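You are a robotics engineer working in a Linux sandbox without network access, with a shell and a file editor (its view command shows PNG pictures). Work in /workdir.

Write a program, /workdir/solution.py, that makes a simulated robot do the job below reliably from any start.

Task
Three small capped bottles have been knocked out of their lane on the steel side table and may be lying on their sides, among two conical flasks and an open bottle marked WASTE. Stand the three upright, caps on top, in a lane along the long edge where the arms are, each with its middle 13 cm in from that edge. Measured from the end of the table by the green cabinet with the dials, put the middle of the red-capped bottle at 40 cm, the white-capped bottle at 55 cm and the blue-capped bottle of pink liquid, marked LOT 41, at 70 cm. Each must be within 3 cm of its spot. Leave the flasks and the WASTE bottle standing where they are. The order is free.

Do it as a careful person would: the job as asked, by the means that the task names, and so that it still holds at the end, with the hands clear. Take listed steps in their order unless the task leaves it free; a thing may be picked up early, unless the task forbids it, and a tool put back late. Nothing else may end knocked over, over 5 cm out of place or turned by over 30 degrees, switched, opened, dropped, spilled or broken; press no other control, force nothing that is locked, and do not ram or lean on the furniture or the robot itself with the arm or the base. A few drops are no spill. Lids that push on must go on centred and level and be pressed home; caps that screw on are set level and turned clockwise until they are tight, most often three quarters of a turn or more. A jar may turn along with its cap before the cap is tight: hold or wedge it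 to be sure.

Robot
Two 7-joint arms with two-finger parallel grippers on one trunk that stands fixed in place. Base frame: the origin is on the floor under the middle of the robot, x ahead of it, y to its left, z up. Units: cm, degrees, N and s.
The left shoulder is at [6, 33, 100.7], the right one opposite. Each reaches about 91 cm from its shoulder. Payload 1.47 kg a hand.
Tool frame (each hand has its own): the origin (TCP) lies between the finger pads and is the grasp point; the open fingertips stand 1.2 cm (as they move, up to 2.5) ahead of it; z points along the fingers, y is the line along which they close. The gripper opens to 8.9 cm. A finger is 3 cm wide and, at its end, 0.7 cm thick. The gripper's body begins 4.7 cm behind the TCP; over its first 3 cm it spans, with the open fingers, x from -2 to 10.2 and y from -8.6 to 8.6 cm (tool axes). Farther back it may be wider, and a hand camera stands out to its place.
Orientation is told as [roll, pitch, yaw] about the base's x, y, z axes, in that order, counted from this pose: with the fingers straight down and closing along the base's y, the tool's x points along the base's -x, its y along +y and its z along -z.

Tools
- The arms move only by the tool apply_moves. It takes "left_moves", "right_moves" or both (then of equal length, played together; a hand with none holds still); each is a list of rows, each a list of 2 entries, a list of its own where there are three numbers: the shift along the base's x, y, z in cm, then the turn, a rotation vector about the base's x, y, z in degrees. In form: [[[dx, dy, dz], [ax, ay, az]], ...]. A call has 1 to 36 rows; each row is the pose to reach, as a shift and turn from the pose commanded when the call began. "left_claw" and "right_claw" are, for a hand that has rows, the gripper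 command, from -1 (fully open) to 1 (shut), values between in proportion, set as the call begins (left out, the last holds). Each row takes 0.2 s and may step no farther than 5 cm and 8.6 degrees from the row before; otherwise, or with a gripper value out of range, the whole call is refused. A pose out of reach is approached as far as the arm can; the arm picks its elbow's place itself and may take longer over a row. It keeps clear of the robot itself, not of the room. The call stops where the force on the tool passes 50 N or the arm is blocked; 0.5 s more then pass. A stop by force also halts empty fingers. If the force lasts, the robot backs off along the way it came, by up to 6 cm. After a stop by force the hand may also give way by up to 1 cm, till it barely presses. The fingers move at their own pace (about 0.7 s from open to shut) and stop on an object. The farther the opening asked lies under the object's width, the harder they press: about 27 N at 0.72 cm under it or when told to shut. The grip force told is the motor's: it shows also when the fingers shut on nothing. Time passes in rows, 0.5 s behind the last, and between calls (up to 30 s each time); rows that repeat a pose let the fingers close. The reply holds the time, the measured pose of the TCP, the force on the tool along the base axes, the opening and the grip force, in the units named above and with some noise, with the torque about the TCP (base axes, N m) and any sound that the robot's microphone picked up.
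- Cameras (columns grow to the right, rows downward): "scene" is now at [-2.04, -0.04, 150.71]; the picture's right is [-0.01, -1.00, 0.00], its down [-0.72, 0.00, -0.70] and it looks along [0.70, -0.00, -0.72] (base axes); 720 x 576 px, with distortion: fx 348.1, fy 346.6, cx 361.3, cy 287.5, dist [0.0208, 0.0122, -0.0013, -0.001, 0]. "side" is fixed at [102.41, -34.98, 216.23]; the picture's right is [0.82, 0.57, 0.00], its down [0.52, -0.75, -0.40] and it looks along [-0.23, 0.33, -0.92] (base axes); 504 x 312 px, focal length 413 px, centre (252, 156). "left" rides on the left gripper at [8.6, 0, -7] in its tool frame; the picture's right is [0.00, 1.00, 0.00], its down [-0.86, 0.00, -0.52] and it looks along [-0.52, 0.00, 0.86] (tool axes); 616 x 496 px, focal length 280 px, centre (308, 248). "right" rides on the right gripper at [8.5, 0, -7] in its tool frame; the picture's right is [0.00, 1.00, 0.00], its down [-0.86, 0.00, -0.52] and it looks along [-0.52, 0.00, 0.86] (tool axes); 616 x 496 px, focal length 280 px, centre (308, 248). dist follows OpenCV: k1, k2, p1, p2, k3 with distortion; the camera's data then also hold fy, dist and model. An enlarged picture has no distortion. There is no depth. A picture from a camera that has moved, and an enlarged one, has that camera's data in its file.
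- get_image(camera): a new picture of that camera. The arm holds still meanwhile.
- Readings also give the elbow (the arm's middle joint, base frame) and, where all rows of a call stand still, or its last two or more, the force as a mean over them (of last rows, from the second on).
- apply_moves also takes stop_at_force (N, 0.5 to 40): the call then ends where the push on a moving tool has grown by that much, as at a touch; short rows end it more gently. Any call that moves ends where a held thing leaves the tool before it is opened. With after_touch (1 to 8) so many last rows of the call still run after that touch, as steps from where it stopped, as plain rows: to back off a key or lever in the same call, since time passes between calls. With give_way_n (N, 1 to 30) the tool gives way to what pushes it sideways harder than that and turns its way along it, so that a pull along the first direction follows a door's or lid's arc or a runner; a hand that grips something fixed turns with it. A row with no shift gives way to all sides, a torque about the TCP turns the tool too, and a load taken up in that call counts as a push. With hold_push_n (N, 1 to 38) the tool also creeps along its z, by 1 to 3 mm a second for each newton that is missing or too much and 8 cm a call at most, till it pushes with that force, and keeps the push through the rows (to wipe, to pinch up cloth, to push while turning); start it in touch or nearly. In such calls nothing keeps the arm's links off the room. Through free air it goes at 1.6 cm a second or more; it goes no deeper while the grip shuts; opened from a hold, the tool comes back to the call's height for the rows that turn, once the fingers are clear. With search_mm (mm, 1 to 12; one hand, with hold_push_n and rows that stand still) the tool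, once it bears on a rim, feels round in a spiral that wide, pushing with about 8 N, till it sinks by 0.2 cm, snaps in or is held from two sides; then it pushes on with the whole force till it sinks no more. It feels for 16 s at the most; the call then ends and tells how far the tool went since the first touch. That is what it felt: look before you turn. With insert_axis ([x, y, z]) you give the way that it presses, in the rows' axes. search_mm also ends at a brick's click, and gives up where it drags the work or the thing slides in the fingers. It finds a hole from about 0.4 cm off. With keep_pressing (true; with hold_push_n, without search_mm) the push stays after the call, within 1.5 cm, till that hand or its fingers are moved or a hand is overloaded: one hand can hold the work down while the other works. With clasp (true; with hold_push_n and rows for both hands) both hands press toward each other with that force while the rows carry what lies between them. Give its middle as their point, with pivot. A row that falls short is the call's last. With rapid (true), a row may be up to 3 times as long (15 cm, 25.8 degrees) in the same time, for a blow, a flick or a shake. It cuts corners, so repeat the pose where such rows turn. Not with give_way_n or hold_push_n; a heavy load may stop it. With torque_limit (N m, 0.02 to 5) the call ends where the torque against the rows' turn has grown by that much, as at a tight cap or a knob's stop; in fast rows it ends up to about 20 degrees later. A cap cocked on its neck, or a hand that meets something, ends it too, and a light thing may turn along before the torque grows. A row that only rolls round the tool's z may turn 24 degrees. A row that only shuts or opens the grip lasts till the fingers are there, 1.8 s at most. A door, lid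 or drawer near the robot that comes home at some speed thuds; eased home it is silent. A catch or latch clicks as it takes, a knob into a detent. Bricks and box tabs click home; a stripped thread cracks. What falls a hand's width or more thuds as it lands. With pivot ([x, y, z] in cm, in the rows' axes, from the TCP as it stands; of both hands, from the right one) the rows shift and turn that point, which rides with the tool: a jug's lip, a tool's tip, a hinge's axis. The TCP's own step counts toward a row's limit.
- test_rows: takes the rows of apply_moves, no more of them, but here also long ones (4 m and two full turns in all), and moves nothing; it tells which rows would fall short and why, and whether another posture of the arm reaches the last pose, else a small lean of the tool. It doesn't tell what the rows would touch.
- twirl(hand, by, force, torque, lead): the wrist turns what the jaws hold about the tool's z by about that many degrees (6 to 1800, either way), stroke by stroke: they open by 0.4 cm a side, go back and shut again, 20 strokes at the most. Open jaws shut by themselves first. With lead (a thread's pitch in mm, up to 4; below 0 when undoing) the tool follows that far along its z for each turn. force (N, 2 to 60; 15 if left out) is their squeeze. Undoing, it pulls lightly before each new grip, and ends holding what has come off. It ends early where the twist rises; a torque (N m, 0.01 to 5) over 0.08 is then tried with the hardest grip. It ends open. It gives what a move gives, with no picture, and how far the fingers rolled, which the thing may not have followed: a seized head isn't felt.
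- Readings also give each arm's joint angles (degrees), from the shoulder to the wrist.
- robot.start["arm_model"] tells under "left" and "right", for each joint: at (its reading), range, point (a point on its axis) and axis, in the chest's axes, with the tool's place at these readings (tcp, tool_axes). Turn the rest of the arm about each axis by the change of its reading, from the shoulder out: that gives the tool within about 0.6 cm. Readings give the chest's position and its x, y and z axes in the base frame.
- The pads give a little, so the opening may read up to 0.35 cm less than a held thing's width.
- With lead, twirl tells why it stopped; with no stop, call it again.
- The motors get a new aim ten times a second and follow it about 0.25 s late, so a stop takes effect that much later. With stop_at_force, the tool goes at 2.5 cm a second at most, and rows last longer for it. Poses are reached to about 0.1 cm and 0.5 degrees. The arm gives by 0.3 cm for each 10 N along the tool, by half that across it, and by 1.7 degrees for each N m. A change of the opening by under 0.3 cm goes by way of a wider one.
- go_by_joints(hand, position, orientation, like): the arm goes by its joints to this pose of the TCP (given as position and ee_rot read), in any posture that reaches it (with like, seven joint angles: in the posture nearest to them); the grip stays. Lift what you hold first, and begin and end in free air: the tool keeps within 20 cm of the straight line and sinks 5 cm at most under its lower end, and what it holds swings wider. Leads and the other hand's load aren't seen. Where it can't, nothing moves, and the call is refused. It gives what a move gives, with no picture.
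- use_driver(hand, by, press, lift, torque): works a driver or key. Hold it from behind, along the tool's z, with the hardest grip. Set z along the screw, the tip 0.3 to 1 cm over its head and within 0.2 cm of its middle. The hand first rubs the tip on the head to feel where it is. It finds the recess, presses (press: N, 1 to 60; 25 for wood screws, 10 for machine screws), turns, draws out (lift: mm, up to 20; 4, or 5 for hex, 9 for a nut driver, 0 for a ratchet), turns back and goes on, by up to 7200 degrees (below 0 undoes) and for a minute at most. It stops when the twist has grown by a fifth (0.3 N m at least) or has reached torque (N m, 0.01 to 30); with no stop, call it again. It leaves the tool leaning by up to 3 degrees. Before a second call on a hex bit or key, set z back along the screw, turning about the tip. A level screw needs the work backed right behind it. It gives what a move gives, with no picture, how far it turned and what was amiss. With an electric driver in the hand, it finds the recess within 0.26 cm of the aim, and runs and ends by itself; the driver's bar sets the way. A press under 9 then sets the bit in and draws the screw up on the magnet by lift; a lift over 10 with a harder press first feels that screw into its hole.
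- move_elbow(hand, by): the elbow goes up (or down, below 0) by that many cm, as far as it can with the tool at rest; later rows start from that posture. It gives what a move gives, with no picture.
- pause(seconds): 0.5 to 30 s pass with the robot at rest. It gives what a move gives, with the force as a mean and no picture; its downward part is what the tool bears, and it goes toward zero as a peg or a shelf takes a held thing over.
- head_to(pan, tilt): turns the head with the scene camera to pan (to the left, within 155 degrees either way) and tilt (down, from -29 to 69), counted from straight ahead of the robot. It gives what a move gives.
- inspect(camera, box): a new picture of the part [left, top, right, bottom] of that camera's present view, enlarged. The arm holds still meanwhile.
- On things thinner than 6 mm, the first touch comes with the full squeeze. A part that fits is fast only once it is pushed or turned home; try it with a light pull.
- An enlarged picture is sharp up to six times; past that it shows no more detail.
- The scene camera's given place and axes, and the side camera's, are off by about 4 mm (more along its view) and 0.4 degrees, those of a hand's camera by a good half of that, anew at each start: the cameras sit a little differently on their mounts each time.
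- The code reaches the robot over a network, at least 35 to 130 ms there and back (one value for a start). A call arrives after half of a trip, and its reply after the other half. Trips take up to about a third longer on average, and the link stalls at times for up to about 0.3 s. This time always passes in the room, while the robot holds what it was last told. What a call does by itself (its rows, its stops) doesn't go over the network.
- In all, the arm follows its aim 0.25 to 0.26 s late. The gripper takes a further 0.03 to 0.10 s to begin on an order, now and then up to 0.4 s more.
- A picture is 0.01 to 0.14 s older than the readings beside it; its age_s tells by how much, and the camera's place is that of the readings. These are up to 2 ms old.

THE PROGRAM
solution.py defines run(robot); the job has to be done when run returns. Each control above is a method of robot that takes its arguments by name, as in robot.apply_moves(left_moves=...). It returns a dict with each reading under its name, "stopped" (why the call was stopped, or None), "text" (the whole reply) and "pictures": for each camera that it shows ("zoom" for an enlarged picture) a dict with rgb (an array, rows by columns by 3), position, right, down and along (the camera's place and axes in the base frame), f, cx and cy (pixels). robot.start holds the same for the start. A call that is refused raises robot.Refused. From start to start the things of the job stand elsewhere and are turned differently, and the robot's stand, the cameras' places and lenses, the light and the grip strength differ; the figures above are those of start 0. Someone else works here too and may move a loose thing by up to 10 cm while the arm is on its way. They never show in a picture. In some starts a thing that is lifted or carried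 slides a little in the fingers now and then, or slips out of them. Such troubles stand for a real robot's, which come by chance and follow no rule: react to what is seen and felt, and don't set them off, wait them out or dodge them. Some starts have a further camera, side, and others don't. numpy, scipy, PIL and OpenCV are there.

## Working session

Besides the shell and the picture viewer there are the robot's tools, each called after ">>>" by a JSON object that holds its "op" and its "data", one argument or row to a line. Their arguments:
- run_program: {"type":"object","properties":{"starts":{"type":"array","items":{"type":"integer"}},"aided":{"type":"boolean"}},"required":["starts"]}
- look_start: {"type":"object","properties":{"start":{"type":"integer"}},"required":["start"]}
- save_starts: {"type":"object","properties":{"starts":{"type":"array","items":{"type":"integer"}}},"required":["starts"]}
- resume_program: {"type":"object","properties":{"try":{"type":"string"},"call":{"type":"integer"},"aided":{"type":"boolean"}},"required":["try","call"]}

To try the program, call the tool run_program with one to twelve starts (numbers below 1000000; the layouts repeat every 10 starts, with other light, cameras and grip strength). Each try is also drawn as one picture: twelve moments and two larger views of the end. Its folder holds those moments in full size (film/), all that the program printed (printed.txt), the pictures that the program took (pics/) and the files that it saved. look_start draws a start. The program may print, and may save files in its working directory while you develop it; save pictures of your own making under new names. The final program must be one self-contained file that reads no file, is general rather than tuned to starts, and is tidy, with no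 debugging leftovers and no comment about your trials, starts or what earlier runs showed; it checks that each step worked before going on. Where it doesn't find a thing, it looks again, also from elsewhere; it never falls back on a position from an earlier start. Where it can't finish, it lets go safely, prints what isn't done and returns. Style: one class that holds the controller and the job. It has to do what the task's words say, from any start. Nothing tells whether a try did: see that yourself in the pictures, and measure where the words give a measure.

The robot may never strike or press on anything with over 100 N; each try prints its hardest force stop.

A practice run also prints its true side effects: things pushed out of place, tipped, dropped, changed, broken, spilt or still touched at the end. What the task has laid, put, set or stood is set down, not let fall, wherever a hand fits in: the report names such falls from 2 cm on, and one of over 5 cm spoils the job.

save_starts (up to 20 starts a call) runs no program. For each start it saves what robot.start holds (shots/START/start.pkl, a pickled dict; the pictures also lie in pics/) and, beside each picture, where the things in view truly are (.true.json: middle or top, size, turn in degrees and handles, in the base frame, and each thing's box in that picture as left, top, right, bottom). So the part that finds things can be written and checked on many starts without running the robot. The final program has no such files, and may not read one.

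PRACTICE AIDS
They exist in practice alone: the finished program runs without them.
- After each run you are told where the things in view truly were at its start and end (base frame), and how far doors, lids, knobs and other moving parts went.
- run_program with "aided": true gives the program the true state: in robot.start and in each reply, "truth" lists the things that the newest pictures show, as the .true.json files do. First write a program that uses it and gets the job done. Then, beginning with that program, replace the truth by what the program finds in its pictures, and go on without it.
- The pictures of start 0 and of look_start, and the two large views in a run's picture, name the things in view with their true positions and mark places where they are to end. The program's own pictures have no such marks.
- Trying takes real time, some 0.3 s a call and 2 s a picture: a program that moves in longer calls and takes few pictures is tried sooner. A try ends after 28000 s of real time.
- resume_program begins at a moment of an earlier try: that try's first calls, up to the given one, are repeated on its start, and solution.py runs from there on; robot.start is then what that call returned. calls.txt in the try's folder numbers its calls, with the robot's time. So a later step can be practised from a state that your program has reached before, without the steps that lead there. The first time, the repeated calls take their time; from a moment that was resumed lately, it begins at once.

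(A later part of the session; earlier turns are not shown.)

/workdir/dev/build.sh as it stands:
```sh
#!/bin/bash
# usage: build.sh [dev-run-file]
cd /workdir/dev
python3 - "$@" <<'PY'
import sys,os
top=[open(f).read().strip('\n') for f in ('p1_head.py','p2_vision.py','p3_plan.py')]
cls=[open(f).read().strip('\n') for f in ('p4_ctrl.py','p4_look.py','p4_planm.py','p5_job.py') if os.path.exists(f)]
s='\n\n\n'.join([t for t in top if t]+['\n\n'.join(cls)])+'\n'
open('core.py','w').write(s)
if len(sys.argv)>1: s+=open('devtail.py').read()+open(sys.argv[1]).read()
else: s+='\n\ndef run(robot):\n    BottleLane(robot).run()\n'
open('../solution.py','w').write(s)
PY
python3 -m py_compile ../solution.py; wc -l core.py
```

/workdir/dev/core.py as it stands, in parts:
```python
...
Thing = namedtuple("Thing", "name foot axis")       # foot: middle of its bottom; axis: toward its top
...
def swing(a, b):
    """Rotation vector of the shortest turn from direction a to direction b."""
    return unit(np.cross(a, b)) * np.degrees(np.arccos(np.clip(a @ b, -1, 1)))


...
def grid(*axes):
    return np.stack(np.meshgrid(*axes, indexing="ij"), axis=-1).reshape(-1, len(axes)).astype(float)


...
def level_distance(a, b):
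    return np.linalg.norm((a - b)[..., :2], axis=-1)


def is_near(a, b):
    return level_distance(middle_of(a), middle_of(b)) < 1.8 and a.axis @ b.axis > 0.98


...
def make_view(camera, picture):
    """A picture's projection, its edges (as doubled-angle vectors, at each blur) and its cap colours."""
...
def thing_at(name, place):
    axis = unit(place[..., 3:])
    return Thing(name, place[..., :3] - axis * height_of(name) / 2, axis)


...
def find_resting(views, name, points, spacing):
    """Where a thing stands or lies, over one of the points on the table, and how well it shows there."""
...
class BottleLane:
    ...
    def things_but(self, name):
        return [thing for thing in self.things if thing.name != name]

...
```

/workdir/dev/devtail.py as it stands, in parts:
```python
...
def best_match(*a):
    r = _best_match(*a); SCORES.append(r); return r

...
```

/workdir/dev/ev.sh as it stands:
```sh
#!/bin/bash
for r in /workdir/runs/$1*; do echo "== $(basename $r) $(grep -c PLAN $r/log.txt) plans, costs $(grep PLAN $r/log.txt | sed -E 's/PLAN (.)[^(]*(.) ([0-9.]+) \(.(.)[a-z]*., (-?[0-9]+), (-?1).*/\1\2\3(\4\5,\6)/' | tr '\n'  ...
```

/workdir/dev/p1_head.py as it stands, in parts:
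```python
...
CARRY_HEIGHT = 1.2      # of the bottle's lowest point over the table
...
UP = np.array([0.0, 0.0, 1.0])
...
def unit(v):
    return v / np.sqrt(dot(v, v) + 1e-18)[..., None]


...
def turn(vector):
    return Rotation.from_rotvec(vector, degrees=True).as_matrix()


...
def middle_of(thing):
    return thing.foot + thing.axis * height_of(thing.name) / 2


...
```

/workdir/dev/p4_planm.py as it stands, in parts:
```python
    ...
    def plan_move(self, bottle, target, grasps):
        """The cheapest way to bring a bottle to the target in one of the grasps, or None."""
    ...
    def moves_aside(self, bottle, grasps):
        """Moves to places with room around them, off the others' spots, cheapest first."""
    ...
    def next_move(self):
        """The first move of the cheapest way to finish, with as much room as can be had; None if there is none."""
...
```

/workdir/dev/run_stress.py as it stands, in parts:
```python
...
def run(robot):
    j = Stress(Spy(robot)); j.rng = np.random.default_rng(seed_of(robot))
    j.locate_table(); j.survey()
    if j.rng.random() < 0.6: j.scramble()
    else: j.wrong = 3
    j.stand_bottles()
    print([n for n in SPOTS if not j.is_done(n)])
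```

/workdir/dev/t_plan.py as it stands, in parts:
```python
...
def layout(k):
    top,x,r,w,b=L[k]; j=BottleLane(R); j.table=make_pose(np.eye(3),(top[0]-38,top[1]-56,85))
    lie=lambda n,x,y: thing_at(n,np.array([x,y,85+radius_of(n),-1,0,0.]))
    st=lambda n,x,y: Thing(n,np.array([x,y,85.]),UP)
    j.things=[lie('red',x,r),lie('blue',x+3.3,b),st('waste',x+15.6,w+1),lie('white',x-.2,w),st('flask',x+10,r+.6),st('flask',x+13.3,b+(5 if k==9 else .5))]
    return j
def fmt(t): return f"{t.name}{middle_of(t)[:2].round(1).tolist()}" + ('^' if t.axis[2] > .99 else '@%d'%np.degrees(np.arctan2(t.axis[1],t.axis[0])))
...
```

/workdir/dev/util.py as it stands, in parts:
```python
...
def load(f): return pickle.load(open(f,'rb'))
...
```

```bash
cd /workdir/dev && cat > t_swing.py <<'PY'
import sys; sys.path.insert(0,'/workdir/dev')
from t_plan import *
for k in list(L)[int(sys.argv[1])::2]:
    j=layout(k)
    while (p:=j.next_move()):
        tool=p.path[-1]; over=p.target._replace(foot=p.target.foot+CARRY_HEIGHT*UP); out=[]
        fwd=unit(tool[:3,2]*(1,1,0)); ax=np.cross(UP,fwd)
        for a,d,z in ((0,2,0),(-15,1,-1),(10,2,-.5),(15,2,-.5),(22,2,-1),(30,0,-1),(45,0,-2),(65,1,-2.7)):
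            b=thing_at(over.name,np.r_[middle_of(over)+d*fwd+z*UP,turn(a*ax)@UP]); g=[p.grasp._replace(cost=0,pose=tool)]
            t0=time.time(); q=j.plan_move(b,p.target,g)
            if q: out.append(f'{a}:{q.cost:.1f}/{len(q.path)}')
            else:
                q=j.moves_aside(b,g); out.append(f'{a}:'+(fmt(q[0].target)[len(b.name):]+f' {q[0].cost:.1f} {time.time()-t0:.0f}s' if q else 'NONE'))
        print(k,fmt(p.target),' | '.join(out),flush=True)
        j.things=j.things_but(p.target.name)+[p.target]
PY
export OMP_NUM_THREADS=1; (python3 t_swing.py 0 > /tmp/m1.txt & python3 t_swing.py 1 > /tmp/m2.txt; wait); sort /tmp/m1.txt /tmp/m2.txt
```

```text
0 blue[60.0, 14.0]^ 0:0.1/3 | -15:0.1/4 | 10:0.3/3 | 15:3.0/4 | 22:[59.0, 14.0]@-120 0.3 1s | 30:[59.0, 14.0]@-120 0.2 1s | 45:[59.0, 14.0]@-120 0.2 1s | 65:[59.0, 14.0]@-120 0.3 0s
0 red[60.0, -16.0]^ 0:0.1/3 | -15:0.1/4 | 10:0.3/3 | 15:3.1/4 | 22:[59.0, -22.0]@59 0.5 1s | 30:[59.0, -22.0]@59 0.4 1s | 45:[59.0, -22.0]@59 0.4 1s | 65:[59.0, -22.0]@59 0.5 1s
0 white[60.0, -1.0]^ 0:0.1/3 | -15:0.1/4 | 10:0.2/4 | 15:1.6/4 | 22:[59.0, -1.0]@-120 0.6 1s | 30:[59.0, -1.0]@-59 0.2 1s | 45:[59.0, -1.0]@-59 0.2 1s | 65:[59.0, -1.0]@-120 0.5 1s
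1 blue[60.0, 19.0]^ 0:0.1/3 | -15:0.1/4 | 10:0.3/3 | 15:3.0/4 | 22:[59.0, 19.0]@-120 0.4 1s | 30:[59.0, 19.0]@-120 0.3 0s | 45:[59.0, 19.0]@-120 0.3 1s | 65:[59.0, 19.0]@-120 0.3 1s
1 red[60.0, -11.0]^ 0:0.1/3 | -15:0.1/4 | 10:0.3/3 | 15:3.0/4 | 22:[59.0, -11.0]@119 0.3 1s | 30:[59.0, -11.0]@119 0.2 1s | 45:[59.0, -11.0]@119 0.2 1s | 65:[59.0, -11.0]@119 0.2 1s
1 white[60.0, 4.0]^ 0:0.1/3 | -15:0.1/4 | 10:0.2/4 | 15:1.1/4 | 22:[59.0, 4.0]@-120 0.3 0s | 30:[59.0, 4.0]@-120 0.2 0s | 45:[59.0, 4.0]@-120 0.2 0s | 65:[59.0, 4.0]@-120 0.2 1s
2 blue[60.0, 14.0]^ 0:0.1/3 | -15:0.1/4 | 10:0.3/3 | 15:3.0/4 | 22:[59.0, 14.0]@-120 0.3 1s | 30:[59.0, 14.0]@-120 0.2 1s | 45:[59.0, 14.0]@-120 0.2 1s | 65:[59.0, 14.0]@-120 0.3 0s
2 red[60.0, -16.0]^ 0:0.1/3 | -15:0.1/4 | 10:0.3/3 | 15:3.1/4 | 22:[59.0, -16.0]@59 0.2 1s | 30:[59.0, -16.0]@59 0.1 1s | 45:[59.0, -16.0]@59 0.1 1s | 65:[59.0, -16.0]@59 0.2 1s
2 white[60.0, -1.0]^ 0:0.1/3 | -15:0.2/4 | 10:0.1/3 | 15:3.4/4 | 22:[59.0, -1.0]@59 0.5 1s | 30:[59.0, -1.0]@59 0.4 1s | 45:[59.0, -1.0]@59 0.5 0s | 65:[59.0, -1.0]@119 0.7 1s
3 blue[60.0, 14.0]^ 0:0.1/3 | -15:0.1/4 | 10:0.3/3 | 15:3.0/4 | 22:[59.0, 14.0]@-120 0.3 1s | 30:[59.0, 14.0]@-120 0.2 1s | 45:[59.0, 14.0]@-120 0.2 1s | 65:[59.0, 14.0]@-120 0.3 0s
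3 red[60.0, -16.0]^ 0:0.1/3 | -15:0.1/4 | 10:0.6/6 | 15:3.3/6 | 22:[59.0, -16.0]@119 0.3 1s | 30:[59.0, -16.0]@119 0.2 1s | 45:[59.0, -16.0]@119 0.2 1s | 65:[59.0, -16.0]@119 0.3 1s
3 white[60.0, -1.0]^ 0:0.1/3 | -15:0.1/4 | 10:0.2/4 | 15:1.7/4 | 22:[59.0, -1.0]@59 0.3 1s | 30:[59.0, -1.0]@59 0.2 1s | 45:[59.0, -1.0]@59 0.2 1s | 65:[59.0, -1.0]@119 0.5 1s
4 blue[60.0, 14.0]^ 0:0.1/3 | -15:0.1/4 | 10:0.3/3 | 15:3.0/4 | 22:[59.0, 14.0]@-120 0.4 1s | 30:[59.0, 14.0]@-120 0.3 1s | 45:[59.0, 14.0]@-59 0.3 1s | 65:[59.0, 14.0]@-59 0.4 0s
4 red[60.0, -16.0]^ 0:0.1/3 | -15:0.1/4 | 10:0.6/6 | 15:3.3/6 | 22:[59.0, -16.0]@119 0.4 1s | 30:[59.0, -16.0]@119 0.3 1s | 45:[59.0, -16.0]@119 0.3 1s | 65:[59.0, -16.0]@119 0.3 1s
4 white[60.0, -1.0]^ 0:0.1/3 | -15:0.1/4 | 10:0.2/4 | 15:1.2/6 | 22:[59.0, -1.0]@119 0.3 0s | 30:[59.0, -1.0]@119 0.2 0s | 45:[59.0, -1.0]@119 0.2 0s | 65:[59.0, -1.0]@119 0.3 0s
5 blue[65.0, 19.0]^ 0:0.1/3 | -15:0.1/4 | 10:0.3/3 | 15:3.0/4 | 22:[64.0, 19.0]@-120 0.4 1s | 30:[64.0, 19.0]@-59 0.3 0s | 45:[64.0, 19.0]@-59 0.3 0s | 65:[64.0, 19.0]@-59 0.4 0s
5 red[65.0, -11.0]^ 0:0.1/3 | -15:0.1/4 | 10:0.4/4 | 15:3.1/4 | 22:[64.0, -11.0]@59 0.4 1s | 30:[64.0, -11.0]@59 0.2 1s | 45:[64.0, -11.0]@59 0.2 1s | 65:[64.0, -11.0]@59 0.3 0s
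5 white[65.0, 4.0]^ 0:0.1/3 | -15:0.1/4 | 10:0.1/3 | 15:0.9/4 | 22:[64.0, 4.0]@180 11.6 0s | 30:[64.0, 4.0]@59 1.9 0s | 45:[64.0, 4.0]@59 0.3 0s | 65:[73.0, 4.0]@59 0.6 0s
6 blue[60.0, 9.0]^ 0:0.1/3 | -15:0.1/4 | 10:0.3/3 | 15:3.0/4 | 22:[59.0, 9.0]@-120 0.3 1s | 30:[59.0, 9.0]@-120 0.2 1s | 45:[59.0, 9.0]@-120 0.2 1s | 65:[59.0, 9.0]@-120 0.2 1s
6 red[60.0, -21.0]^ 0:0.1/3 | -15:0.1/4 | 10:0.6/6 | 15:3.3/6 | 22:[59.0, -21.0]@119 0.4 1s | 30:[59.0, -21.0]@119 0.3 1s | 45:[59.0, -21.0]@119 0.3 1s | 65:[59.0, -21.0]@119 0.3 1s
6 white[60.0, -6.0]^ 0:0.1/3 | -15:0.1/4 | 10:0.2/4 | 15:1.2/6 | 22:[59.0, -6.0]@119 0.3 1s | 30:[59.0, -6.0]@119 0.2 1s | 45:[59.0, -6.0]@119 0.2 1s | 65:[59.0, -6.0]@119 0.2 1s
7 blue[65.0, 19.0]^ 0:0.1/3 | -15:0.1/4 | 10:0.3/3 | 15:3.0/4 | 22:[64.0, 19.0]@-120 0.4 1s | 30:[64.0, 19.0]@-59 0.3 1s | 45:[64.0, 19.0]@-59 0.3 1s | 65:[64.0, 19.0]@-59 0.4 0s
7 red[65.0, -11.0]^ 0:0.1/3 | -15:0.1/4 | 10:0.6/6 | 15:3.3/6 | 22:[64.0, -11.0]@119 0.4 1s | 30:[64.0, -11.0]@119 0.3 1s | 45:[64.0, -11.0]@119 0.3 1s | 65:[64.0, -11.0]@59 0.4 0s
7 white[65.0, 4.0]^ 0:0.1/3 | -15:0.1/4 | 10:0.1/3 | 15:0.9/4 | 22:[64.0, 4.0]@180 10.9 0s | 30:[64.0, 4.0]@59 1.8 0s | 45:[64.0, 4.0]@59 0.2 0s | 65:[73.0, 4.0]@59 0.5 0s
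8 blue[60.0, 14.0]^ 0:0.1/3 | -15:0.1/4 | 10:0.3/3 | 15:3.0/4 | 22:[59.0, 14.0]@-120 0.3 1s | 30:[59.0, 14.0]@-120 0.2 1s | 45:[59.0, 14.0]@-120 0.2 1s | 65:[59.0, 14.0]@-120 0.2 1s
8 red[60.0, -16.0]^ 0:0.3/4 | -15:0.1/4 | 10:0.7/8 | 15:3.4/8 | 22:[59.0, -16.0]@119 0.3 1s | 30:[59.0, -16.0]@119 0.2 1s | 45:[59.0, -16.0]@119 0.2 1s | 65:[59.0, -16.0]@119 0.2 1s
8 white[60.0, -1.0]^ 0:0.1/3 | -15:0.1/4 | 10:0.2/4 | 15:1.2/6 | 22:[59.0, -1.0]@119 0.3 0s | 30:[59.0, -1.0]@119 0.2 0s | 45:[59.0, -1.0]@119 0.2 0s | 65:[59.0, -1.0]@119 0.3 0s
9 blue[65.0, 14.0]^ 0:0.1/3 | -15:0.1/4 | 10:0.3/3 | 15:3.0/4 | 22:[64.0, 14.0]@-120 0.4 1s | 30:[64.0, 14.0]@-59 0.3 1s | 45:[64.0, 14.0]@-59 0.3 1s | 65:[64.0, 14.0]@-59 0.4 0s
9 red[65.0, -16.0]^ 0:0.1/3 | -15:0.1/4 | 10:0.4/4 | 15:3.1/4 | 22:[64.0, -16.0]@59 0.4 1s | 30:[64.0, -16.0]@59 0.3 1s | 45:[64.0, -16.0]@59 0.3 1s | 65:[64.0, -16.0]@59 0.3 0s
9 white[65.0, -1.0]^ 0:0.1/3 | -15:0.1/4 | 10:0.1/3 | 15:0.9/4 | 22:[64.0, -1.0]@119 2.9 1s | 30:[64.0, -1.0]@59 0.1 1s | 45:[64.0, -1.0]@59 0.1 0s | 65:[64.0, -1.0]@59 0.3 0s
```

```bash
cd /workdir/dev && sed -i 's/if j.rng.random() < 0.6: j.scramble()/if j.rng.random() < 0.25: j.scramble()/' run_stress.py && ./build.sh run_stress.py
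```

```text
962 core.py
```

>>> {"op": "run_program", "data": {
  "starts": [3005,3001,1617,2122,3103,3106],
  "aided": true
}}

```text
start 3005: the program ran to its end; ended at 274 s after 150 calls; force stops 0; side effects: none; picture: runs/016_start3005/film.png
truly, at the start (base frame, cm): pure water bottle middle [75.3, -14.0, 88.1], turned 91.0 degrees; side table top top [90.0, 5.0, 85.0], turned 180.0 degrees; sample bottle middle [78.8, 3.7, 87.7], turned 88.0 degrees; standard bottle middle [75.5, -30.2, 87.8], turned 90.0 degrees
truly, at the end (base frame, cm): pure water bottle middle [64.9, 4.3, 91.4], turned 27.0 degrees; side table top top [90.0, 5.0, 85.0], turned 180.0 degrees; sample bottle middle [65.0, 19.4, 90.6], turned 27.0 degrees; standard bottle middle [65.2, -10.6, 90.6], turned 66.0 degrees; bottle cap middle [65.0, 19.4, 95.7], turned 27.0 degrees; bottle cap middle [65.2, -10.6, 95.7], turned 66.0 degrees; bottle cap middle [64.9, 4.3, 97.2], turned 27.0 degrees
[]

start 3001: the program ran to its end; ended at 280 s after 147 calls; force stops 0; side effects: none; picture: runs/016_start3001/film.png
truly, at the start (base frame, cm): pure water bottle middle [70.3, 11.6, 88.1], turned 91.0 degrees; side table top top [85.0, 5.0, 85.0], turned -180.0 degrees; sample bottle middle [73.8, 28.6, 87.8], turned 90.0 degrees; standard bottle middle [70.5, -4.8, 87.8], turned 90.0 degrees; bottle cap middle [65.5, -4.8, 87.8], turned 90.0 degrees
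truly, at the end (base frame, cm): pure water bottle middle [59.9, 3.4, 91.4], turned -143.0 degrees; side table top top [85.0, 5.0, 85.0], turned -180.0 degrees; sample bottle middle [60.0, 18.2, 90.6], turned -120.0 degrees; standard bottle middle [60.4, -11.6, 90.6], turned -80.0 degrees; bottle cap middle [60.0, 18.2, 95.7], turned -120.0 degrees; bottle cap middle [60.4, -11.6, 95.7], turned -80.0 degrees; bottle cap middle [59.9, 3.4, 97.2], turned -143.0 degrees
[]

start 1617: the program ran to its end; ended at 260 s after 173 calls; force stops 0; side effects: none; picture: runs/016_start1617/film.png
truly, at the start (base frame, cm): pure water bottle middle [75.3, -8.8, 88.1], turned 91.0 degrees; side table top top [90.0, 5.0, 85.0], turned 180.0 degrees; sample bottle middle [78.8, 7.5, 87.8], turned 90.0 degrees; standard bottle middle [75.5, -26.7, 87.8], turned 90.0 degrees
truly, at the end (base frame, cm): pure water bottle middle [65.3, 4.1, 91.4], turned -18.0 degrees; side table top top [90.0, 5.0, 85.0], turned 180.0 degrees; sample bottle middle [64.9, 18.6, 90.6], turned -95.0 degrees; standard bottle middle [64.5, -10.9, 90.6], turned -37.0 degrees; bottle cap middle [64.9, 18.6, 95.7], turned -95.0 degrees; bottle cap middle [64.5, -10.9, 95.7], turned -37.0 degrees; bottle cap middle [65.3, 4.1, 97.2], turned -18.0 degrees
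[]

start 2122: the program ran to its end; ended at 327 s after 182 calls; force stops 0; side effects: none; picture: runs/016_start2122/film.png
truly, at the start (base frame, cm): pure water bottle middle [63.5, -1.5, 88.1], turned 91.0 degrees; side table top top [85.0, 0.0, 85.0], turned -180.0 degrees; sample bottle middle [67.0, 16.5, 87.8], turned 90.0 degrees; standard bottle middle [63.7, -17.6, 87.8], turned 90.0 degrees
truly, at the end (base frame, cm): pure water bottle middle [60.5, -1.6, 91.4], turned -35.0 degrees; side table top top [85.0, 0.0, 85.0], turned -180.0 degrees; sample bottle middle [60.2, 13.5, 90.6], turned -74.0 degrees; standard bottle middle [60.3, -16.1, 90.6], turned 56.0 degrees; bottle cap middle [60.3, -16.1, 95.7], turned 56.0 degrees; bottle cap middle [60.2, 13.5, 95.7], turned -74.0 degrees; bottle cap middle [60.5, -1.6, 97.2], turned -35.0 degrees; conical flask middle [73.6, -17.0, 92.2], turned 180.0 degrees; conical flask middle [76.8, 17.0, 92.2], turned -180.0 degrees
[]

start 3103: the program ran to its end; ended at 333 s after 176 calls; force stops 0; side effects: none; picture: runs/016_start3103/film.png
truly, at the start (base frame, cm): pure water bottle middle [66.9, -1.2, 88.1], turned 91.0 degrees; side table top top [85.0, 0.0, 85.0], turned 180.0 degrees; sample bottle middle [70.3, 16.6, 87.8], turned 90.0 degrees; standard bottle middle [67.1, -17.6, 87.8], turned 90.0 degrees; bottle cap middle [62.1, -17.6, 87.8], turned 90.0 degrees
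truly, at the end (base frame, cm): pure water bottle middle [60.2, -1.1, 91.4], turned -99.0 degrees; side table top top [85.0, 0.0, 85.0], turned 180.0 degrees; sample bottle middle [60.2, 14.0, 90.6], turned -129.0 degrees; standard bottle middle [60.4, -16.3, 90.6], turned 82.0 degrees; bottle cap middle [60.4, -16.3, 95.7], turned 82.0 degrees; bottle cap middle [60.2, 14.0, 95.7], turned -129.0 degrees; bottle cap middle [60.2, -1.1, 97.2], turned -99.0 degrees; conical flask middle [76.9, -17.0, 92.2], turned 180.0 degrees
[]

start 3106: the program ran to its end; ended at 273 s after 138 calls; force stops 0; side effects: none; picture: runs/016_start3106/film.png
truly, at the start (base frame, cm): pure water bottle middle [70.3, -12.2, 88.1], turned 91.0 degrees; side table top top [85.0, -5.0, 85.0], turned 180.0 degrees; sample bottle middle [73.7, 4.5, 87.8], turned 90.0 degrees; standard bottle middle [70.5, -29.1, 87.8], turned 91.0 degrees
truly, at the end (base frame, cm): pure water bottle middle [60.1, -6.2, 91.4], turned 90.0 degrees; side table top top [85.0, -5.0, 85.0], turned 180.0 degrees; sample bottle middle [60.0, 8.8, 90.6], turned -73.0 degrees; standard bottle middle [60.1, -21.2, 90.6], turned 89.0 degrees; bottle cap middle [60.1, -21.2, 95.7], turned 89.0 degrees; bottle cap middle [60.0, 8.8, 95.7], turned -73.0 degrees; bottle cap middle [60.1, -6.2, 97.2], turned 90.0 degrees; conical flask middle [80.3, -29.1, 92.2], turned -180.0 degrees
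[]
```

```bash
cd /workdir/dev && ./ev.sh 016; echo; grep -h -A2 "SEEN held" ../runs/016*/log.txt | grep -v "saved\|^--" | paste - - | sed -E 's/ SEEN held //; s/\[[0-9., -]+\]//' | awk '{printf "%s | ", $0; if(NR%3==0) print ""}' | cut -c1-260
```

```text
== 016_start1617 6 plans, costs w]2.7(r25,-1) b]4.8(l25,1) r]20.3(r25,1) b^2.3(l25,1) w^2.3(r25,1) r^6.7(r45,-1)  touches 6 heads 1 elbows 0
EVENT slid [ 0.18  0.57 -1.45] 0.5
EVENT slid [ 0.1  -0.15 -1.19] 1.1
EVENT moved flask[87.1, -25.7, 92.5]^
EVENT scrambled red[75.3, -26.5, 88.1][-0.54, -0.84, 0.0] blue[70.1, 9.4, 88.1][-0.45, -0.89, 0.0] waste[90.7, -9.5, 93.4]^ white[72.8, -8.5, 88.4][-0.31, -0.95, 0.0] flask[88.4, 8.0, 92.5]^ flask[85.1, -26.2, 92.5]^
EVENT slid [-0.08 -2.44 -0.96] 15.4
EVENT slid [ 0.36  0.42 -0.66] 5.4
EVENT slid [ 1.36 -0.4  -1.21] 9.6
[]
== 016_start2122 7 plans, costs w]2.5(r15,1) b]3.7(l15,1) w^0.6(l25,1) w^1.3(l35,1) r^4.2(r25,1) w^0.7(r25,1) b^2.0(l15,1)  touches 6 heads 1 elbows 0
EVENT slid [ 0.02  0.1  -1.25] 1.1
EVENT scrambled red[63.6, -17.3, 87.7][-1.0, -0.05, 0.0] blue[60.1, 21.5, 87.7][0.71, -0.7, 0.0] waste[79.0, -0.2, 93.0]^ white[59.1, -4.5, 88.0][0.09, 1.0, 0.0] flask[76.5, 16.8, 92.1]^ flask[73.6, -16.9, 92.1]^
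EVENT failure ('white', 'left', 25, 1)
  133.1 apply l [59.8, -3.0, 93.9] w 0.0 g 23.3 Fz -0.3 J [49, 42, -12, 64, -14, 78, 104] E [22, 16, 119] !! stopped in row 8 (left hand): the held thing left the tool; the commanded pose is now the measured one
  190.1 apply l [54.7, -7.2, 98.1] w 8.92 g 0.0 Fz 0.3 J [73, 46, -26, 66, -35, 86, 109] E [16, 11, 118] !! left hand out of reach, approached as far as the arm can: row 1 (row 1: the arm would meet the other arm; short by 2.1 cm and 0.0 degrees)
[]
== 016_start3001 6 plans, costs r^1.5(r25,1) r^2.5(l25,1) r^2.6(r35,1) r^10.5(l15,1) w^2.0(l25,1) b^5.7(l25,1)  touches 6 heads 1 elbows 0
EVENT misled by [-1.6  1.4  0. ]
EVENT slid [2.15 0.2  0.08] 2.3
EVENT failure ('red', 'right', 25, 1)
EVENT misled by [-2.8  1.8  0. ]
EVENT slid [ 3.68  0.67 -1.65] 14.7
EVENT failure ('red', 'left', 25, 1)
EVENT misled by [-2.9  3.2  0. ]
EVENT failure ('red', 'right', 35, 1)
[]
== 016_start3005 6 plans, costs b^2.8(l25,1) b^7.7(l35,1) b^7.6(r45,-1) b^1.6(l15,1) w^3.7(r25,1) r^9.5(r25,1)  touches 6 heads 1 elbows 0
EVENT misled by [-4.   3.5  0. ]
EVENT failure ('blue', 'left', 25, 1)
EVENT misled by [-3.1 -0.2  0. ]
EVENT slid [ 3.71  0.29 -0.98] 8.8
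EVENT failure ('blue', 'left', 35, 1)
EVENT misled by [-2.3  0.8  0. ]
EVENT slid [-0.15 -1.13 -2.34] 64.1
EVENT aside []
EVENT failure ('blue', 'right', 45, -1)
[]
== 016_start3103 8 plans, costs w^1.3(l25,1) w^1.4(r25,1) w^2.4(l35,1) w^1.7(r35,1) r^2.3(r25,1) r^3.8(r15,1) b^2.0(l25,1) b^1.5(l35,1)  touches 6 heads 1 elbows 0
EVENT misled by [-1.5 -3.7  0. ]
EVENT failure ('white', 'left', 25, 1)
EVENT misled by [-2.  -3.6  0. ]
EVENT failure ('white', 'right', 25, 1)
EVENT misled by [-1.3  1.2  0. ]
EVENT slid [ 1.42  0.1  -0.3 ] 4.4
EVENT failure ('white', 'left', 35, 1)
EVENT slid [-1.01 -0.25 -2.98] 36.6
EVENT failure ('red', 'right', 25, 1)
EVENT failure ('blue', 'left', 25, 1)
  133.3 apply l [60.9, 2.0, 93.7] w 0.01 g 22.0 Fz 0.3 J [-3, 35, 20, 90, 49, 66, -113] E [27, 32, 122] !! stopped in row 4 (left hand): the held thing left the tool; the commanded pose is now the measured one
  291.2 apply l [65.4, 15.5, 94.1] w 0.0 g 22.3 Fz 1.6 J [6, 45, 7, 56, 13, 92, -126] E [30, 30, 118] !! stopped in row 3 (left hand): the held thing left the tool; the commanded pose is now the measured one
[]
== 016_start3106 6 plans, costs b^1.8(l25,1) b^3.3(r35,1) b^6.5(r45,-1) b^5.4(l35,1) w^2.4(r25,1) r^7.2(r25,1)  touches 6 heads 1 elbows 0
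EVENT misled by [-5.6  1.4  0. ]
EVENT failure ('blue', 'left', 25, 1)
EVENT misled by [-0.5  3.3  0. ]
EVENT slid [1.05 0.2  1.89] 33.4
EVENT failure ('blue', 'right', 35, 1)
EVENT misled by [-0.5 -3.6  0. ]
EVENT failure ('blue', 'right', 45, -1)
[]

white[-1.0, -0.01, -0.04] 0.23	 hold [ 0.32 -0.04 -0.38] 2.5 | white[-0.32, -0.95, -0.03] 0.29	 hold [ 0.25  0.12 -0.55] 1.7 | blue[-1.0, -0.01, -0.0] 0.50	 hold [ 0.06  0.09 -0.09] 0.1 | 
blue[-0.47, -0.88, -0.01] 0.57	EVENT slid [ 0.18  0.57 -1.45] 0.5 | blue[-0.47, -0.88, -0.02] 0.57	EVENT slid [ 0.1  -0.15 -1.19] 1.1 | red[-0.98, -0.19, -0.02] 0.58	 hold [ 0.2   0.29 -0.28] 1.3 | 
red[-0.53, -0.85, -0.0] 0.56	 hold [-0.07  0.37 -0.44] 0.2 | blue[-0.54, -0.84, 0.01] 0.55	 hold [ 0.22  0.43 -0.35] 0.8 | blue[-0.01, -0.27, 0.96] 0.69	EVENT slid [-0.08 -2.44 -0.96] 15.4 | 
blue[-0.0, 0.02, 1.0] 0.70	 hold [-0.02  0.02  0.01] 0.8 | white[-0.31, -0.95, 0.01] 0.31	 hold [ 0.07  0.19 -0.32] 0.4 | white^ 0.22	 hold [ 0.36 -0.02 -0.15] 0.4 | 
red[-0.6, -0.79, -0.09] 0.44	EVENT slid [ 0.36  0.42 -0.66] 5.4 | red[-0.16, 0.06, 0.98] 0.35	EVENT slid [ 1.36 -0.4  -1.21] 9.6 | red[-0.03, 0.02, 1.0] 0.32	 hold [0. 0. 0.] 0.0 | 
white[-1.0, -0.02, -0.01] 0.25	 hold [-0.09  0.03  0.08] 0.5 | white[0.1, 1.0, -0.02] 0.31	EVENT slid [ 0.02  0.1  -1.25] 1.1 | blue[-1.0, -0.09, -0.03] 0.49	 hold [-0.15  0.2  -0.13] 1.6 | 
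blue[0.72, -0.69, -0.01] 0.50	 hold [-0.07 -0.24 -0.13] 0.7 | white[0.09, 1.0, 0.01] 0.28	 hold [ 0.15 -0.27 -0.01] 0.6 | white[0.42, 0.91, 0.02] 0.28	 hold [ 0.17 -0.06 -0.46] 1.4 | 
white^ 0.19	 hold [-0.03 -0.28 -0.16] 0.7 | red[-1.0, 0.07, 0.01] 0.49	 hold [-0.06  0.13 -0.1 ] 0.5 | red[0.01, 0.02, 1.0] 0.67	 hold [ 0.16  0.1  -0.18] 1.6 | 
white^ 0.23	 hold [ 0.32 -0.22 -0.36] 0.2 | white^ 0.23	 hold [ 0.29 -0.2  -0.35] 0.3 | blue[0.72, -0.69, -0.01] 0.47	 hold [-0.19  0.01 -0.3 ] 0.7 | 
blue^ 0.67	 hold [-0.05 -0.17 -0.32] 0.7 | red[-1.0, -0.02, -0.04] 0.50	EVENT slid [2.15 0.2  0.08] 2.3 | red[-0.97, -0.03, 0.25] 0.40	EVENT slid [ 3.68  0.67 -1.65] 14.7 | 
red[-1.0, 0.08, -0.0] 0.54	 hold [ 0.1  -0.08 -0.23] 0.2 | red[0.0, -0.02, 1.0] 0.68	 hold [ 0.32 -0.13 -0.43] 0.3 | white[-1.0, -0.02, -0.0] 0.24	 hold [ 0.5   0.03 -0.18] 0.2 | 
white^ 0.39	 hold [ 0.1  -0.08 -0.67] 0.0 | blue[-0.99, -0.16, -0.03] 0.53	 hold [ 0.15 -0.05  0.07] 1.5 | blue^ 0.70	 hold [ 0.04 -0.27 -0.36] 0.3 | 
blue[-0.98, 0.11, 0.15] 0.41	EVENT slid [ 3.71  0.29 -0.98] 8.8 | blue[-0.62, 0.17, -0.77] 0.28	 hold [0. 0. 0.] 0.0 | blue[0.25, 0.86, 0.44] 0.55	EVENT slid [-0.15 -1.13 -2.34] 64.1 | 
blue[0.28, 0.96, 0.01] 0.47	 hold [-0.22 -0.43 -0.29] 0.2 | blue[0.01, 0.02, 1.0] 0.28	 hold [0. 0. 0.] 0.0 | white[-1.0, 0.07, -0.0] 0.18	 hold [ 0.17 -0.   -0.18] 0.4 | 
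white^ 0.29	 hold [ 0.06  0.23 -0.02] 0.4 | red[-0.99, 0.17, -0.01] 0.53	 hold [ 0.32  0.09 -0.18] 0.8 | red^ 0.66	 hold [ 0.19  0.37 -0.25] 0.3 | 
white[-1.0, -0.04, 0.08] 0.23	EVENT slid [ 1.42  0.1  -0.3 ] 4.4 | white[-0.41, -0.91, -0.05] 0.25	 hold [ 0.15 -0.37  0.08] 2.8 | white[0.07, -0.09, 0.99] 0.12	 hold [0. 0. 0.] 0.0 | 
red[-0.8, 0.06, 0.6] 0.49	EVENT slid [-1.01 -0.25 -2.98] 36.6 | red[-0.99, 0.15, -0.02] 0.50	 hold [-0.31 -0.16 -0.12] 1.4 | red^ 0.68	 hold [-0.09  0.03  0.27] 0.4 | 
blue[-1.0, -0.08, 0.02] 0.50	 hold [ 0.02  0.12 -0.2 ] 0.8 | blue[-0.77, -0.64, 0.0] 0.56	 hold [-0.31 -0.25  0.01] 0.4 | blue^ 0.67	 hold [0.12 0.21 0.15] 0.0 | 
blue[-0.83, 0.11, -0.55] 0.39	EVENT slid [1.05 0.2  1.89] 33.4 | blue[-1.0, 0.02, 0.01] 0.54	 hold [ 0.16  0.23 -0.14] 0.6 | blue[-0.01, 0.03, 1.0] 0.67	 hold [ 0.04  0.05 -0.41] 2.1 | 
white[-1.0, -0.02, -0.04] 0.19	 hold [-0.29 -0.01  0.43] 2.4 | white[-0.01, 0.02, 1.0] 0.36	 hold [ 0.11 -0.22  0.21] 1.2 | red[-0.99, 0.16, 0.0] 0.53	 hold [-0.05 -0.03  0.24] 0.2 | 
red^ 0.69	 hold [ 0.08 -0.27 -0.  ] 0.5 | 
```

```bash
cd /workdir/runs && awk '/^  1(7|8|9)[0-9]\./{p=1} p' 016_start2122/log.txt | grep -v saved | head -26 | cut -c1-260
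```

```text
  176.2 apply l [60.4, -2.8, 87.9] w 8.91 g 0.0 Fz 0.1 J [21, 42, 2, 77, 37, 68, 71] E [28, 24, 119]
  177.6 apply l [60.4, -2.8, 87.9] w 5.96 g 27.7 Fz 1.0 J [21, 42, 2, 77, 37, 68, 71] E [28, 24, 119]
 SEEN held white[60.6, -2.7, 87.5][0.42, 0.91, 0.02] 0.28
 hold [ 0.17 -0.06 -0.46] 1.4
  180.9 apply l [60.2, -2.1, 92.9] w 5.96 g 27.5 Fz -2.5 J [44, 39, -13, 70, -1, 73, 92] E [23, 18, 120]
  183.0 apply l [60.2, -1.4, 92.5] w 5.96 g 28.2 Fz -2.8 J [68, 45, -28, 77, -38, 73, 111] E [18, 12, 118]
 SEEN held white[60.1, -1.7, 92.5]^ 0.19
 hold [-0.03 -0.28 -0.16] 0.7
  186.1 apply l [60.1, -1.3, 91.1] w 5.96 g 28.0 Fz -2.5 J [67, 46, -27, 78, -38, 72, 112] E [18, 11, 117] !! TOUCH
  187.5 apply l [60.1, -1.3, 91.1] w 8.92 g 0.1 Fz -0.3 J [67, 46, -27, 78, -37, 72, 112] E [18, 11, 117]
  189.3 apply l [54.7, -7.5, 96.8] w 8.92 g 0.1 Fz 0.0 J [72, 47, -26, 66, -35, 85, 110] E [15, 10, 117]
  190.1 apply l [54.7, -7.2, 98.1] w 8.92 g 0.0 Fz 0.3 J [73, 46, -26, 66, -35, 86, 109] E [16, 11, 118] !! left hand out of reach, approached as far as the arm can: row 1 (row 1: the arm would meet the other arm; short by 2.1 cm and 0.0 degrees)
  194.9 go_by l [46.0, 31.0, 115.7] w 8.92 g 0.0 Fz 1.0 J [-18, -45, -1, 149, 74, 54, -93] E [-10, 28, 125]
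 SEEN survey red[63.6, -17.4, 87.7][-1.0, -0.05, 0.0] 0.62; blue[60.2, 21.4, 87.7][0.72, -0.7, 0.0] 0.51; waste[79.0, -0.3, 93.0]^ 0.44; white[58.2, 7.1, 91.5]^ 0.39; flask[76.4, 16.8, 92.1]^ 0.39; flask[73.5, -16.9, 92.1]^ 0.33
PLAN red[60.2, -16.3, 90.7]^ 4.2 ('right', 25, 1, -5, 8.9) 27 92.6
  222.7 go_by r [59.6, -17.1, 109.8] w 8.87 g 0.1 Fz -1.2 J [16, -2, 4, 107, -11, 53, -153] E [10, -31, 130]
  224.1 apply r [59.4, -17.3, 97.0] w 8.87 g 0.1 Fz 0.2 J [15, 2, 3, 122, -17, 33, -147] E [12, -31, 130]
 SEEN near blue[60.2, 21.4, 87.7][0.71, -0.7, 0.0] 0.45; waste[79.2, -0.1, 93.0]^ 0.34; white[58.3, 7.2, 91.5]^ 0.26; flask[76.5, 16.9, 92.1]^ 0.31; flask[74.5, -17.0, 92.1]^ 0.19; red[64.1, -17.5, 87.7][-1.0, -0.02, 0.0] 0.69
  test_rows every row is in reach
  231.8 apply r [64.0, -17.5, 88.1] w 8.87 g 0.0 Fz -0.3 J [18, 18, -2, 118, -20, 22, -144] E [19, -29, 127]
  233.2 apply r [64.1, -17.5, 88.2] w 5.37 g 28.2 Fz 1.0 J [18, 18, -2, 118, -20, 22, -143] E [20, -29, 127]
 SEEN held red[64.0, -17.4, 87.8][-1.0, 0.07, 0.01] 0.49
 hold [-0.06  0.13 -0.1 ] 0.5
  236.8 apply r [60.3, -11.5, 91.0] w 5.37 g 27.6 Fz -2.2 J [22, 22, 1, 98, -4, 57, -127] E [21, -27, 126]
  239.2 apply r [60.3, -12.1, 92.6] w 5.37 g 27.9 Fz -1.0 J [5, 26, 4, 94, 37, 69, -112] E [24, -31, 125]
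  241.6 apply r [60.1, -16.4, 91.8] w 5.37 g 27.9 Fz -1.5 J [-8, 17, 8, 121, 84, 58, -132] E [20, -34, 127]
```

```bash
cd /workdir/dev && cat > t_grip.py <<'PY'
import sys,glob,time; sys.path.insert(0,'/workdir/dev')
from core import *
from util import load
fs=sorted(glob.glob('/workdir/runs/016*/g*_held.pkl'))
for f in fs[int(sys.argv[1])::2]:
    n=int(f[-12:-9])
    if not glob.glob(f[:-12]+f'{n-1:03d}_near.pkl'): continue
    g=load(f); views=[make_view(p['cam'],p) for p in g['pics'][-3:]]; h=g['hand']; e=Thing(*g['expected'])
    tr=[Thing(*t) for t in g['true'] if t[0]==e.name][0]
    around = grid(*[np.arange(-6, 6.1, 0.75)] * 2, [g['table'][2,3]]) + middle_of(e) * (1, 1, 0)
    a,sa=find_resting([v for v in views if v.camera==h],e.name,around,.75); b,sb=find_resting(views,e.name,around,.75)
    d=lambda x,y:f"{level_distance(middle_of(x),middle_of(y)):.1f}/{np.linalg.norm(swing(x.axis,y.axis)):.0f}"
    print(f[14:-9],e.name[0],f'true {d(tr,e)}  hand {d(a,e)} {sa:.2f}  three {d(b,e)} {sb:.2f}', 'OFF' if not is_near(tr,e) else '', 'H' if not is_near(a,e) else '', 'T' if not is_near(b,e) else '')
PY
export OMP_NUM_THREADS=1; (python3 t_grip.py 0 > /tmp/m1.txt & python3 t_grip.py 1 > /tmp/m2.txt; wait); sort /tmp/m1.txt /tmp/m2.txt
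```

```text
016_start1617/g003 w true 0.2/0  hand 3.1/1 0.25  three 0.3/1 0.19  H 
016_start1617/g007 b true 0.1/1  hand 0.8/5 0.49  three 5.7/73 0.45   T
016_start1617/g012 r true 0.2/1  hand 0.4/4 0.50  three 0.4/4 0.51   
016_start1617/g017 b true 0.4/0  hand 1.0/9 0.51  three 0.3/2 0.48   
016_start1617/g022 w true 0.2/1  hand 4.0/171 0.30  three 0.4/2 0.23  H 
016_start1617/g026 r true 0.5/0  hand 1.1/0 0.61  three 0.4/0 0.36   
016_start2122/g003 w true 0.5/1  hand 0.6/1 0.32  three 0.5/1 0.24   
016_start2122/g007 b true 0.4/1  hand 0.2/0 0.58  three 0.2/0 0.45   
016_start2122/g012 w true 0.1/1  hand 4.0/172 0.25  three 0.1/1 0.24  H 
016_start2122/g015 w true 0.2/0  hand 5.1/159 0.44  three 0.2/1 0.25  H 
016_start2122/g019 r true 0.5/1  hand 0.5/0 0.63  three 0.6/1 0.48   
016_start2122/g023 w true 0.4/0  hand 0.5/0 0.24  three 0.4/0 0.18   
016_start2122/g027 b true 0.1/0  hand 0.1/1 0.54  three 0.1/0 0.44   
016_start3001/g004 r true 2.0/1  hand 2.1/0 0.55  three 2.1/11 0.43 OFF H T
016_start3001/g007 r true 3.7/8  hand 2.1/9 0.48  three 2.9/19 0.33 OFF H T
016_start3001/g012 r true 0.1/0  hand 0.4/1 0.51  three 0.6/1 0.48   
016_start3001/g016 w true 0.3/0  hand 7.3/145 0.31  three 0.6/3 0.19  H 
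016_start3001/g020 b true 0.1/0  hand 1.4/15 0.49  three 6.0/76 0.46  H T
016_start3005/g006 b true 3.5/10  hand 3.8/176 0.59  three 7.2/159 0.28 OFF H T
016_start3005/g009 b true 2.9/2  hand 3.1/1 0.53  three 3.1/1 0.23 OFF H T
016_start3005/g013 b true 0.5/1  hand 0.4/6 0.50  three 1.3/7 0.36   
016_start3005/g017 w true 0.0/1  hand 4.0/166 0.22  three 0.9/167 0.15  H T
016_start3005/g021 r true 0.3/1  hand 0.5/9 0.48  three 6.0/79 0.46   T
016_start3103/g008 w true 0.8/1  hand 5.4/162 0.48  three 6.9/162 0.23  H T
016_start3103/g011 w true 0.7/0  hand 1.3/171 0.25  three 0.4/0 0.18  H 
016_start3103/g015 r true 0.7/0  hand 7.3/179 0.53  three 0.6/2 0.39  H 
016_start3103/g018 r true 0.8/0  hand 0.7/3 0.58  three 0.7/0 0.46   
016_start3103/g022 b true 0.4/0  hand 0.1/0 0.66  three 0.2/0 0.51   
016_start3103/g025 b true 0.8/1  hand 5.3/159 0.76  three 0.2/1 0.54  H 
016_start3106/g006 b true 2.6/7  hand 5.2/169 0.70  three 1.5/7 0.34 OFF H 
016_start3106/g011 b true 0.1/1  hand 5.3/162 0.77  three 0.2/0 0.51  H 
016_start3106/g015 w true 0.5/0  hand 6.7/177 0.33  three 0.6/5 0.17  H 
016_start3106/g019 r true 0.3/0  hand 5.2/180 0.54  three 0.3/5 0.48  H 
```

```bash
cd /workdir/dev && python3 - <<'PY'
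s=open('t_grip.py').read()
i=s.index('    around'); j=s.index('    d=lambda')
s=s[:i]+'''    T=np.append(middle_of(e), e.axis) + np.arange(-5, 5.1, 0.25)[:, None] * np.append(e.axis, [0,0,0])
    a,sa=best_match(views,e.name,T,1.0,np.eye(3),UP); b,sb=best_match(views,e.name,T,.75,np.eye(2,3),UP)
'''+s[j:]
open('t_grip.py','w').write(s)
PY
export OMP_NUM_THREADS=1; (python3 t_grip.py 0 > /tmp/m1.txt & python3 t_grip.py 1 > /tmp/m2.txt; wait); sort /tmp/m1.txt /tmp/m2.txt; grep -B3 -A8 "EVENT gone" ../runs/015_start3001/log.txt | cut -c1-330
```

```text
016_start1617/g003 w true 0.2/0  hand 0.3/1 0.21  three 0.2/0 0.21   
016_start1617/g007 b true 0.1/1  hand 0.4/0 0.50  three 0.4/0 0.42   
016_start1617/g012 r true 0.2/1  hand 0.2/1 0.58  three 0.5/4 0.50   
016_start1617/g017 b true 0.4/0  hand 0.7/1 0.56  three 0.7/7 0.50   
016_start1617/g022 w true 0.2/1  hand 0.3/1 0.30  three 0.4/3 0.24   
016_start1617/g026 r true 0.5/0  hand 0.8/1 0.40  three 0.4/0 0.37   
016_start2122/g003 w true 0.5/1  hand 0.5/0 0.26  three 0.5/1 0.24   
016_start2122/g007 b true 0.4/1  hand 0.1/0 0.49  three 0.2/1 0.45   
016_start2122/g012 w true 0.1/1  hand 0.3/1 0.27  three 0.2/1 0.25   
016_start2122/g015 w true 0.2/0  hand 0.0/0 0.28  three 0.2/1 0.25   
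016_start2122/g019 r true 0.5/1  hand 0.5/1 0.48  three 0.7/2 0.42   
016_start2122/g023 w true 0.4/0  hand 0.5/0 0.23  three 0.4/0 0.19   
016_start2122/g027 b true 0.1/0  hand 0.2/0 0.46  three 0.0/2 0.42   
016_start3001/g004 r true 2.0/1  hand 2.3/1 0.48  three 2.2/1 0.48 OFF H T
016_start3001/g007 r true 3.7/8  hand 3.5/7 0.40  three 3.2/8 0.33 OFF H T
016_start3001/g012 r true 0.1/0  hand 0.1/1 0.54  three 0.4/0 0.48   
016_start3001/g016 w true 0.3/0  hand 0.4/1 0.24  three 0.5/2 0.20   
016_start3001/g020 b true 0.1/0  hand 0.1/0 0.53  three 0.2/4 0.47   
016_start3005/g006 b true 3.5/10  hand 3.9/9 0.41  three 3.5/6 0.30 OFF H T
016_start3005/g009 b true 2.9/2  hand 2.9/0 0.28  three 3.1/2 0.23 OFF H T
016_start3005/g013 b true 0.5/1  hand 0.6/0 0.45  three 0.9/6 0.36   
016_start3005/g017 w true 0.0/1  hand 0.3/1 0.19  three 0.4/1 0.15   
016_start3005/g021 r true 0.3/1  hand 0.4/0 0.52  three 0.5/5 0.43   
016_start3103/g008 w true 0.8/1  hand 1.4/1 0.20  three 1.2/0 0.19   
016_start3103/g011 w true 0.7/0  hand 0.6/3 0.24  three 0.7/1 0.19   
016_start3103/g015 r true 0.7/0  hand 0.7/1 0.45  three 0.7/3 0.39   
016_start3103/g018 r true 0.8/0  hand 0.8/1 0.50  three 0.7/0 0.47   
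016_start3103/g022 b true 0.4/0  hand 0.2/0 0.51  three 0.3/1 0.46   
016_start3103/g025 b true 0.8/1  hand 0.4/2 0.56  three 0.5/2 0.54   
016_start3106/g006 b true 2.6/7  hand 1.9/0 0.38  three 1.3/0 0.38 OFF H 
016_start3106/g011 b true 0.1/1  hand 0.2/2 0.53  three 0.1/0 0.52   
016_start3106/g015 w true 0.5/0  hand 0.6/0 0.20  three 0.6/3 0.15   
016_start3106/g019 r true 0.3/0  hand 0.3/0 0.54  three 0.4/3 0.45   
  134.7 apply l [70.6, 12.9, 96.9] w 8.85 g 0.0 Fz 0.4 J [22, 21, -2, 102, -28, 28, -134] E [20, 27, 126]
 SEEN near red[59.8, -11.3, 91.2]^ 0.50; blue[74.1, 28.3, 88.2][-1.0, -0.09, 0.0] 0.48; waste[86.8, 12.6, 93.6]^ 0.22; flask[80.1, -4.3, 92.7]^ 0.38; flask[92.6, 36.9, 92.7]^ 0.11; white[76.1, 13.3, 88.5][-1.0, 0.09, 0.0] 0.21
   saved g010_near red[59.9, -10.9, 90.7]^ white[76.5, 13.6, 88.0][-1.0, 0.03, -0.02] blue[73.6, 28.6, 87.8][-1.0, 0.0, 0.0]
EVENT gone white[76.2, 13.6, 88.5][-1.0, 0.0, 0.0]
  138.0 apply l [65.0, 12.5, 105.0] w 8.85 g 0.1 Fz 1.0 J [23, 8, 0, 107, -26, 37, -135] E [14, 29, 129]
  139.0 apply l [64.9, 12.5, 110.4] w 8.85 g 0.0 Fz -0.2 J [22, 6, 1, 100, -23, 45, -139] E [13, 30, 129]
EVENT failure ('white', 'left', 35, 1)
  141.6 go_by l [46.0, 31.0, 115.7] w 8.85 g 0.1 Fz 0.4 J [-18, -45, -1, 149, 74, 54, -93] E [-10, 28, 125]
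 SEEN survey red[59.7, -11.1, 91.2]^ 0.72; blue[73.4, 28.6, 88.2][-1.0, -0.02, 0.0] 0.63; waste[86.5, 12.7, 93.6]^ 0.29; white[76.1, 13.6, 88.5][-1.0, 0.01, 0.0] 0.27; flask[80.0, -4.3, 92.7]^ 0.40; flask[82.9, 30.0, 92.7]^ 0.29
   saved g011_survey red[59.9, -10.9, 90.7]^ white[76.5, 13.6, 88.0][-1.0, 0.03, -0.02] blue[73.6, 28.6, 87.8][-1.0, 0.0, 0.0]
PLAN white[60.0, 3.8, 92.0]^ 5.1 ('left', 15, 1, 5, 8.9) [75.0, [60.0, 3.8, 0.0], [60.0, 3.8, 0.0], 1.2]
  155.8 go_by l [68.9, 15.1, 110.5] w 8.85 g 0.1 Fz 0.7 J [18, 27, -1, 62, -6, 77, -157] E [23, 27, 124]
```

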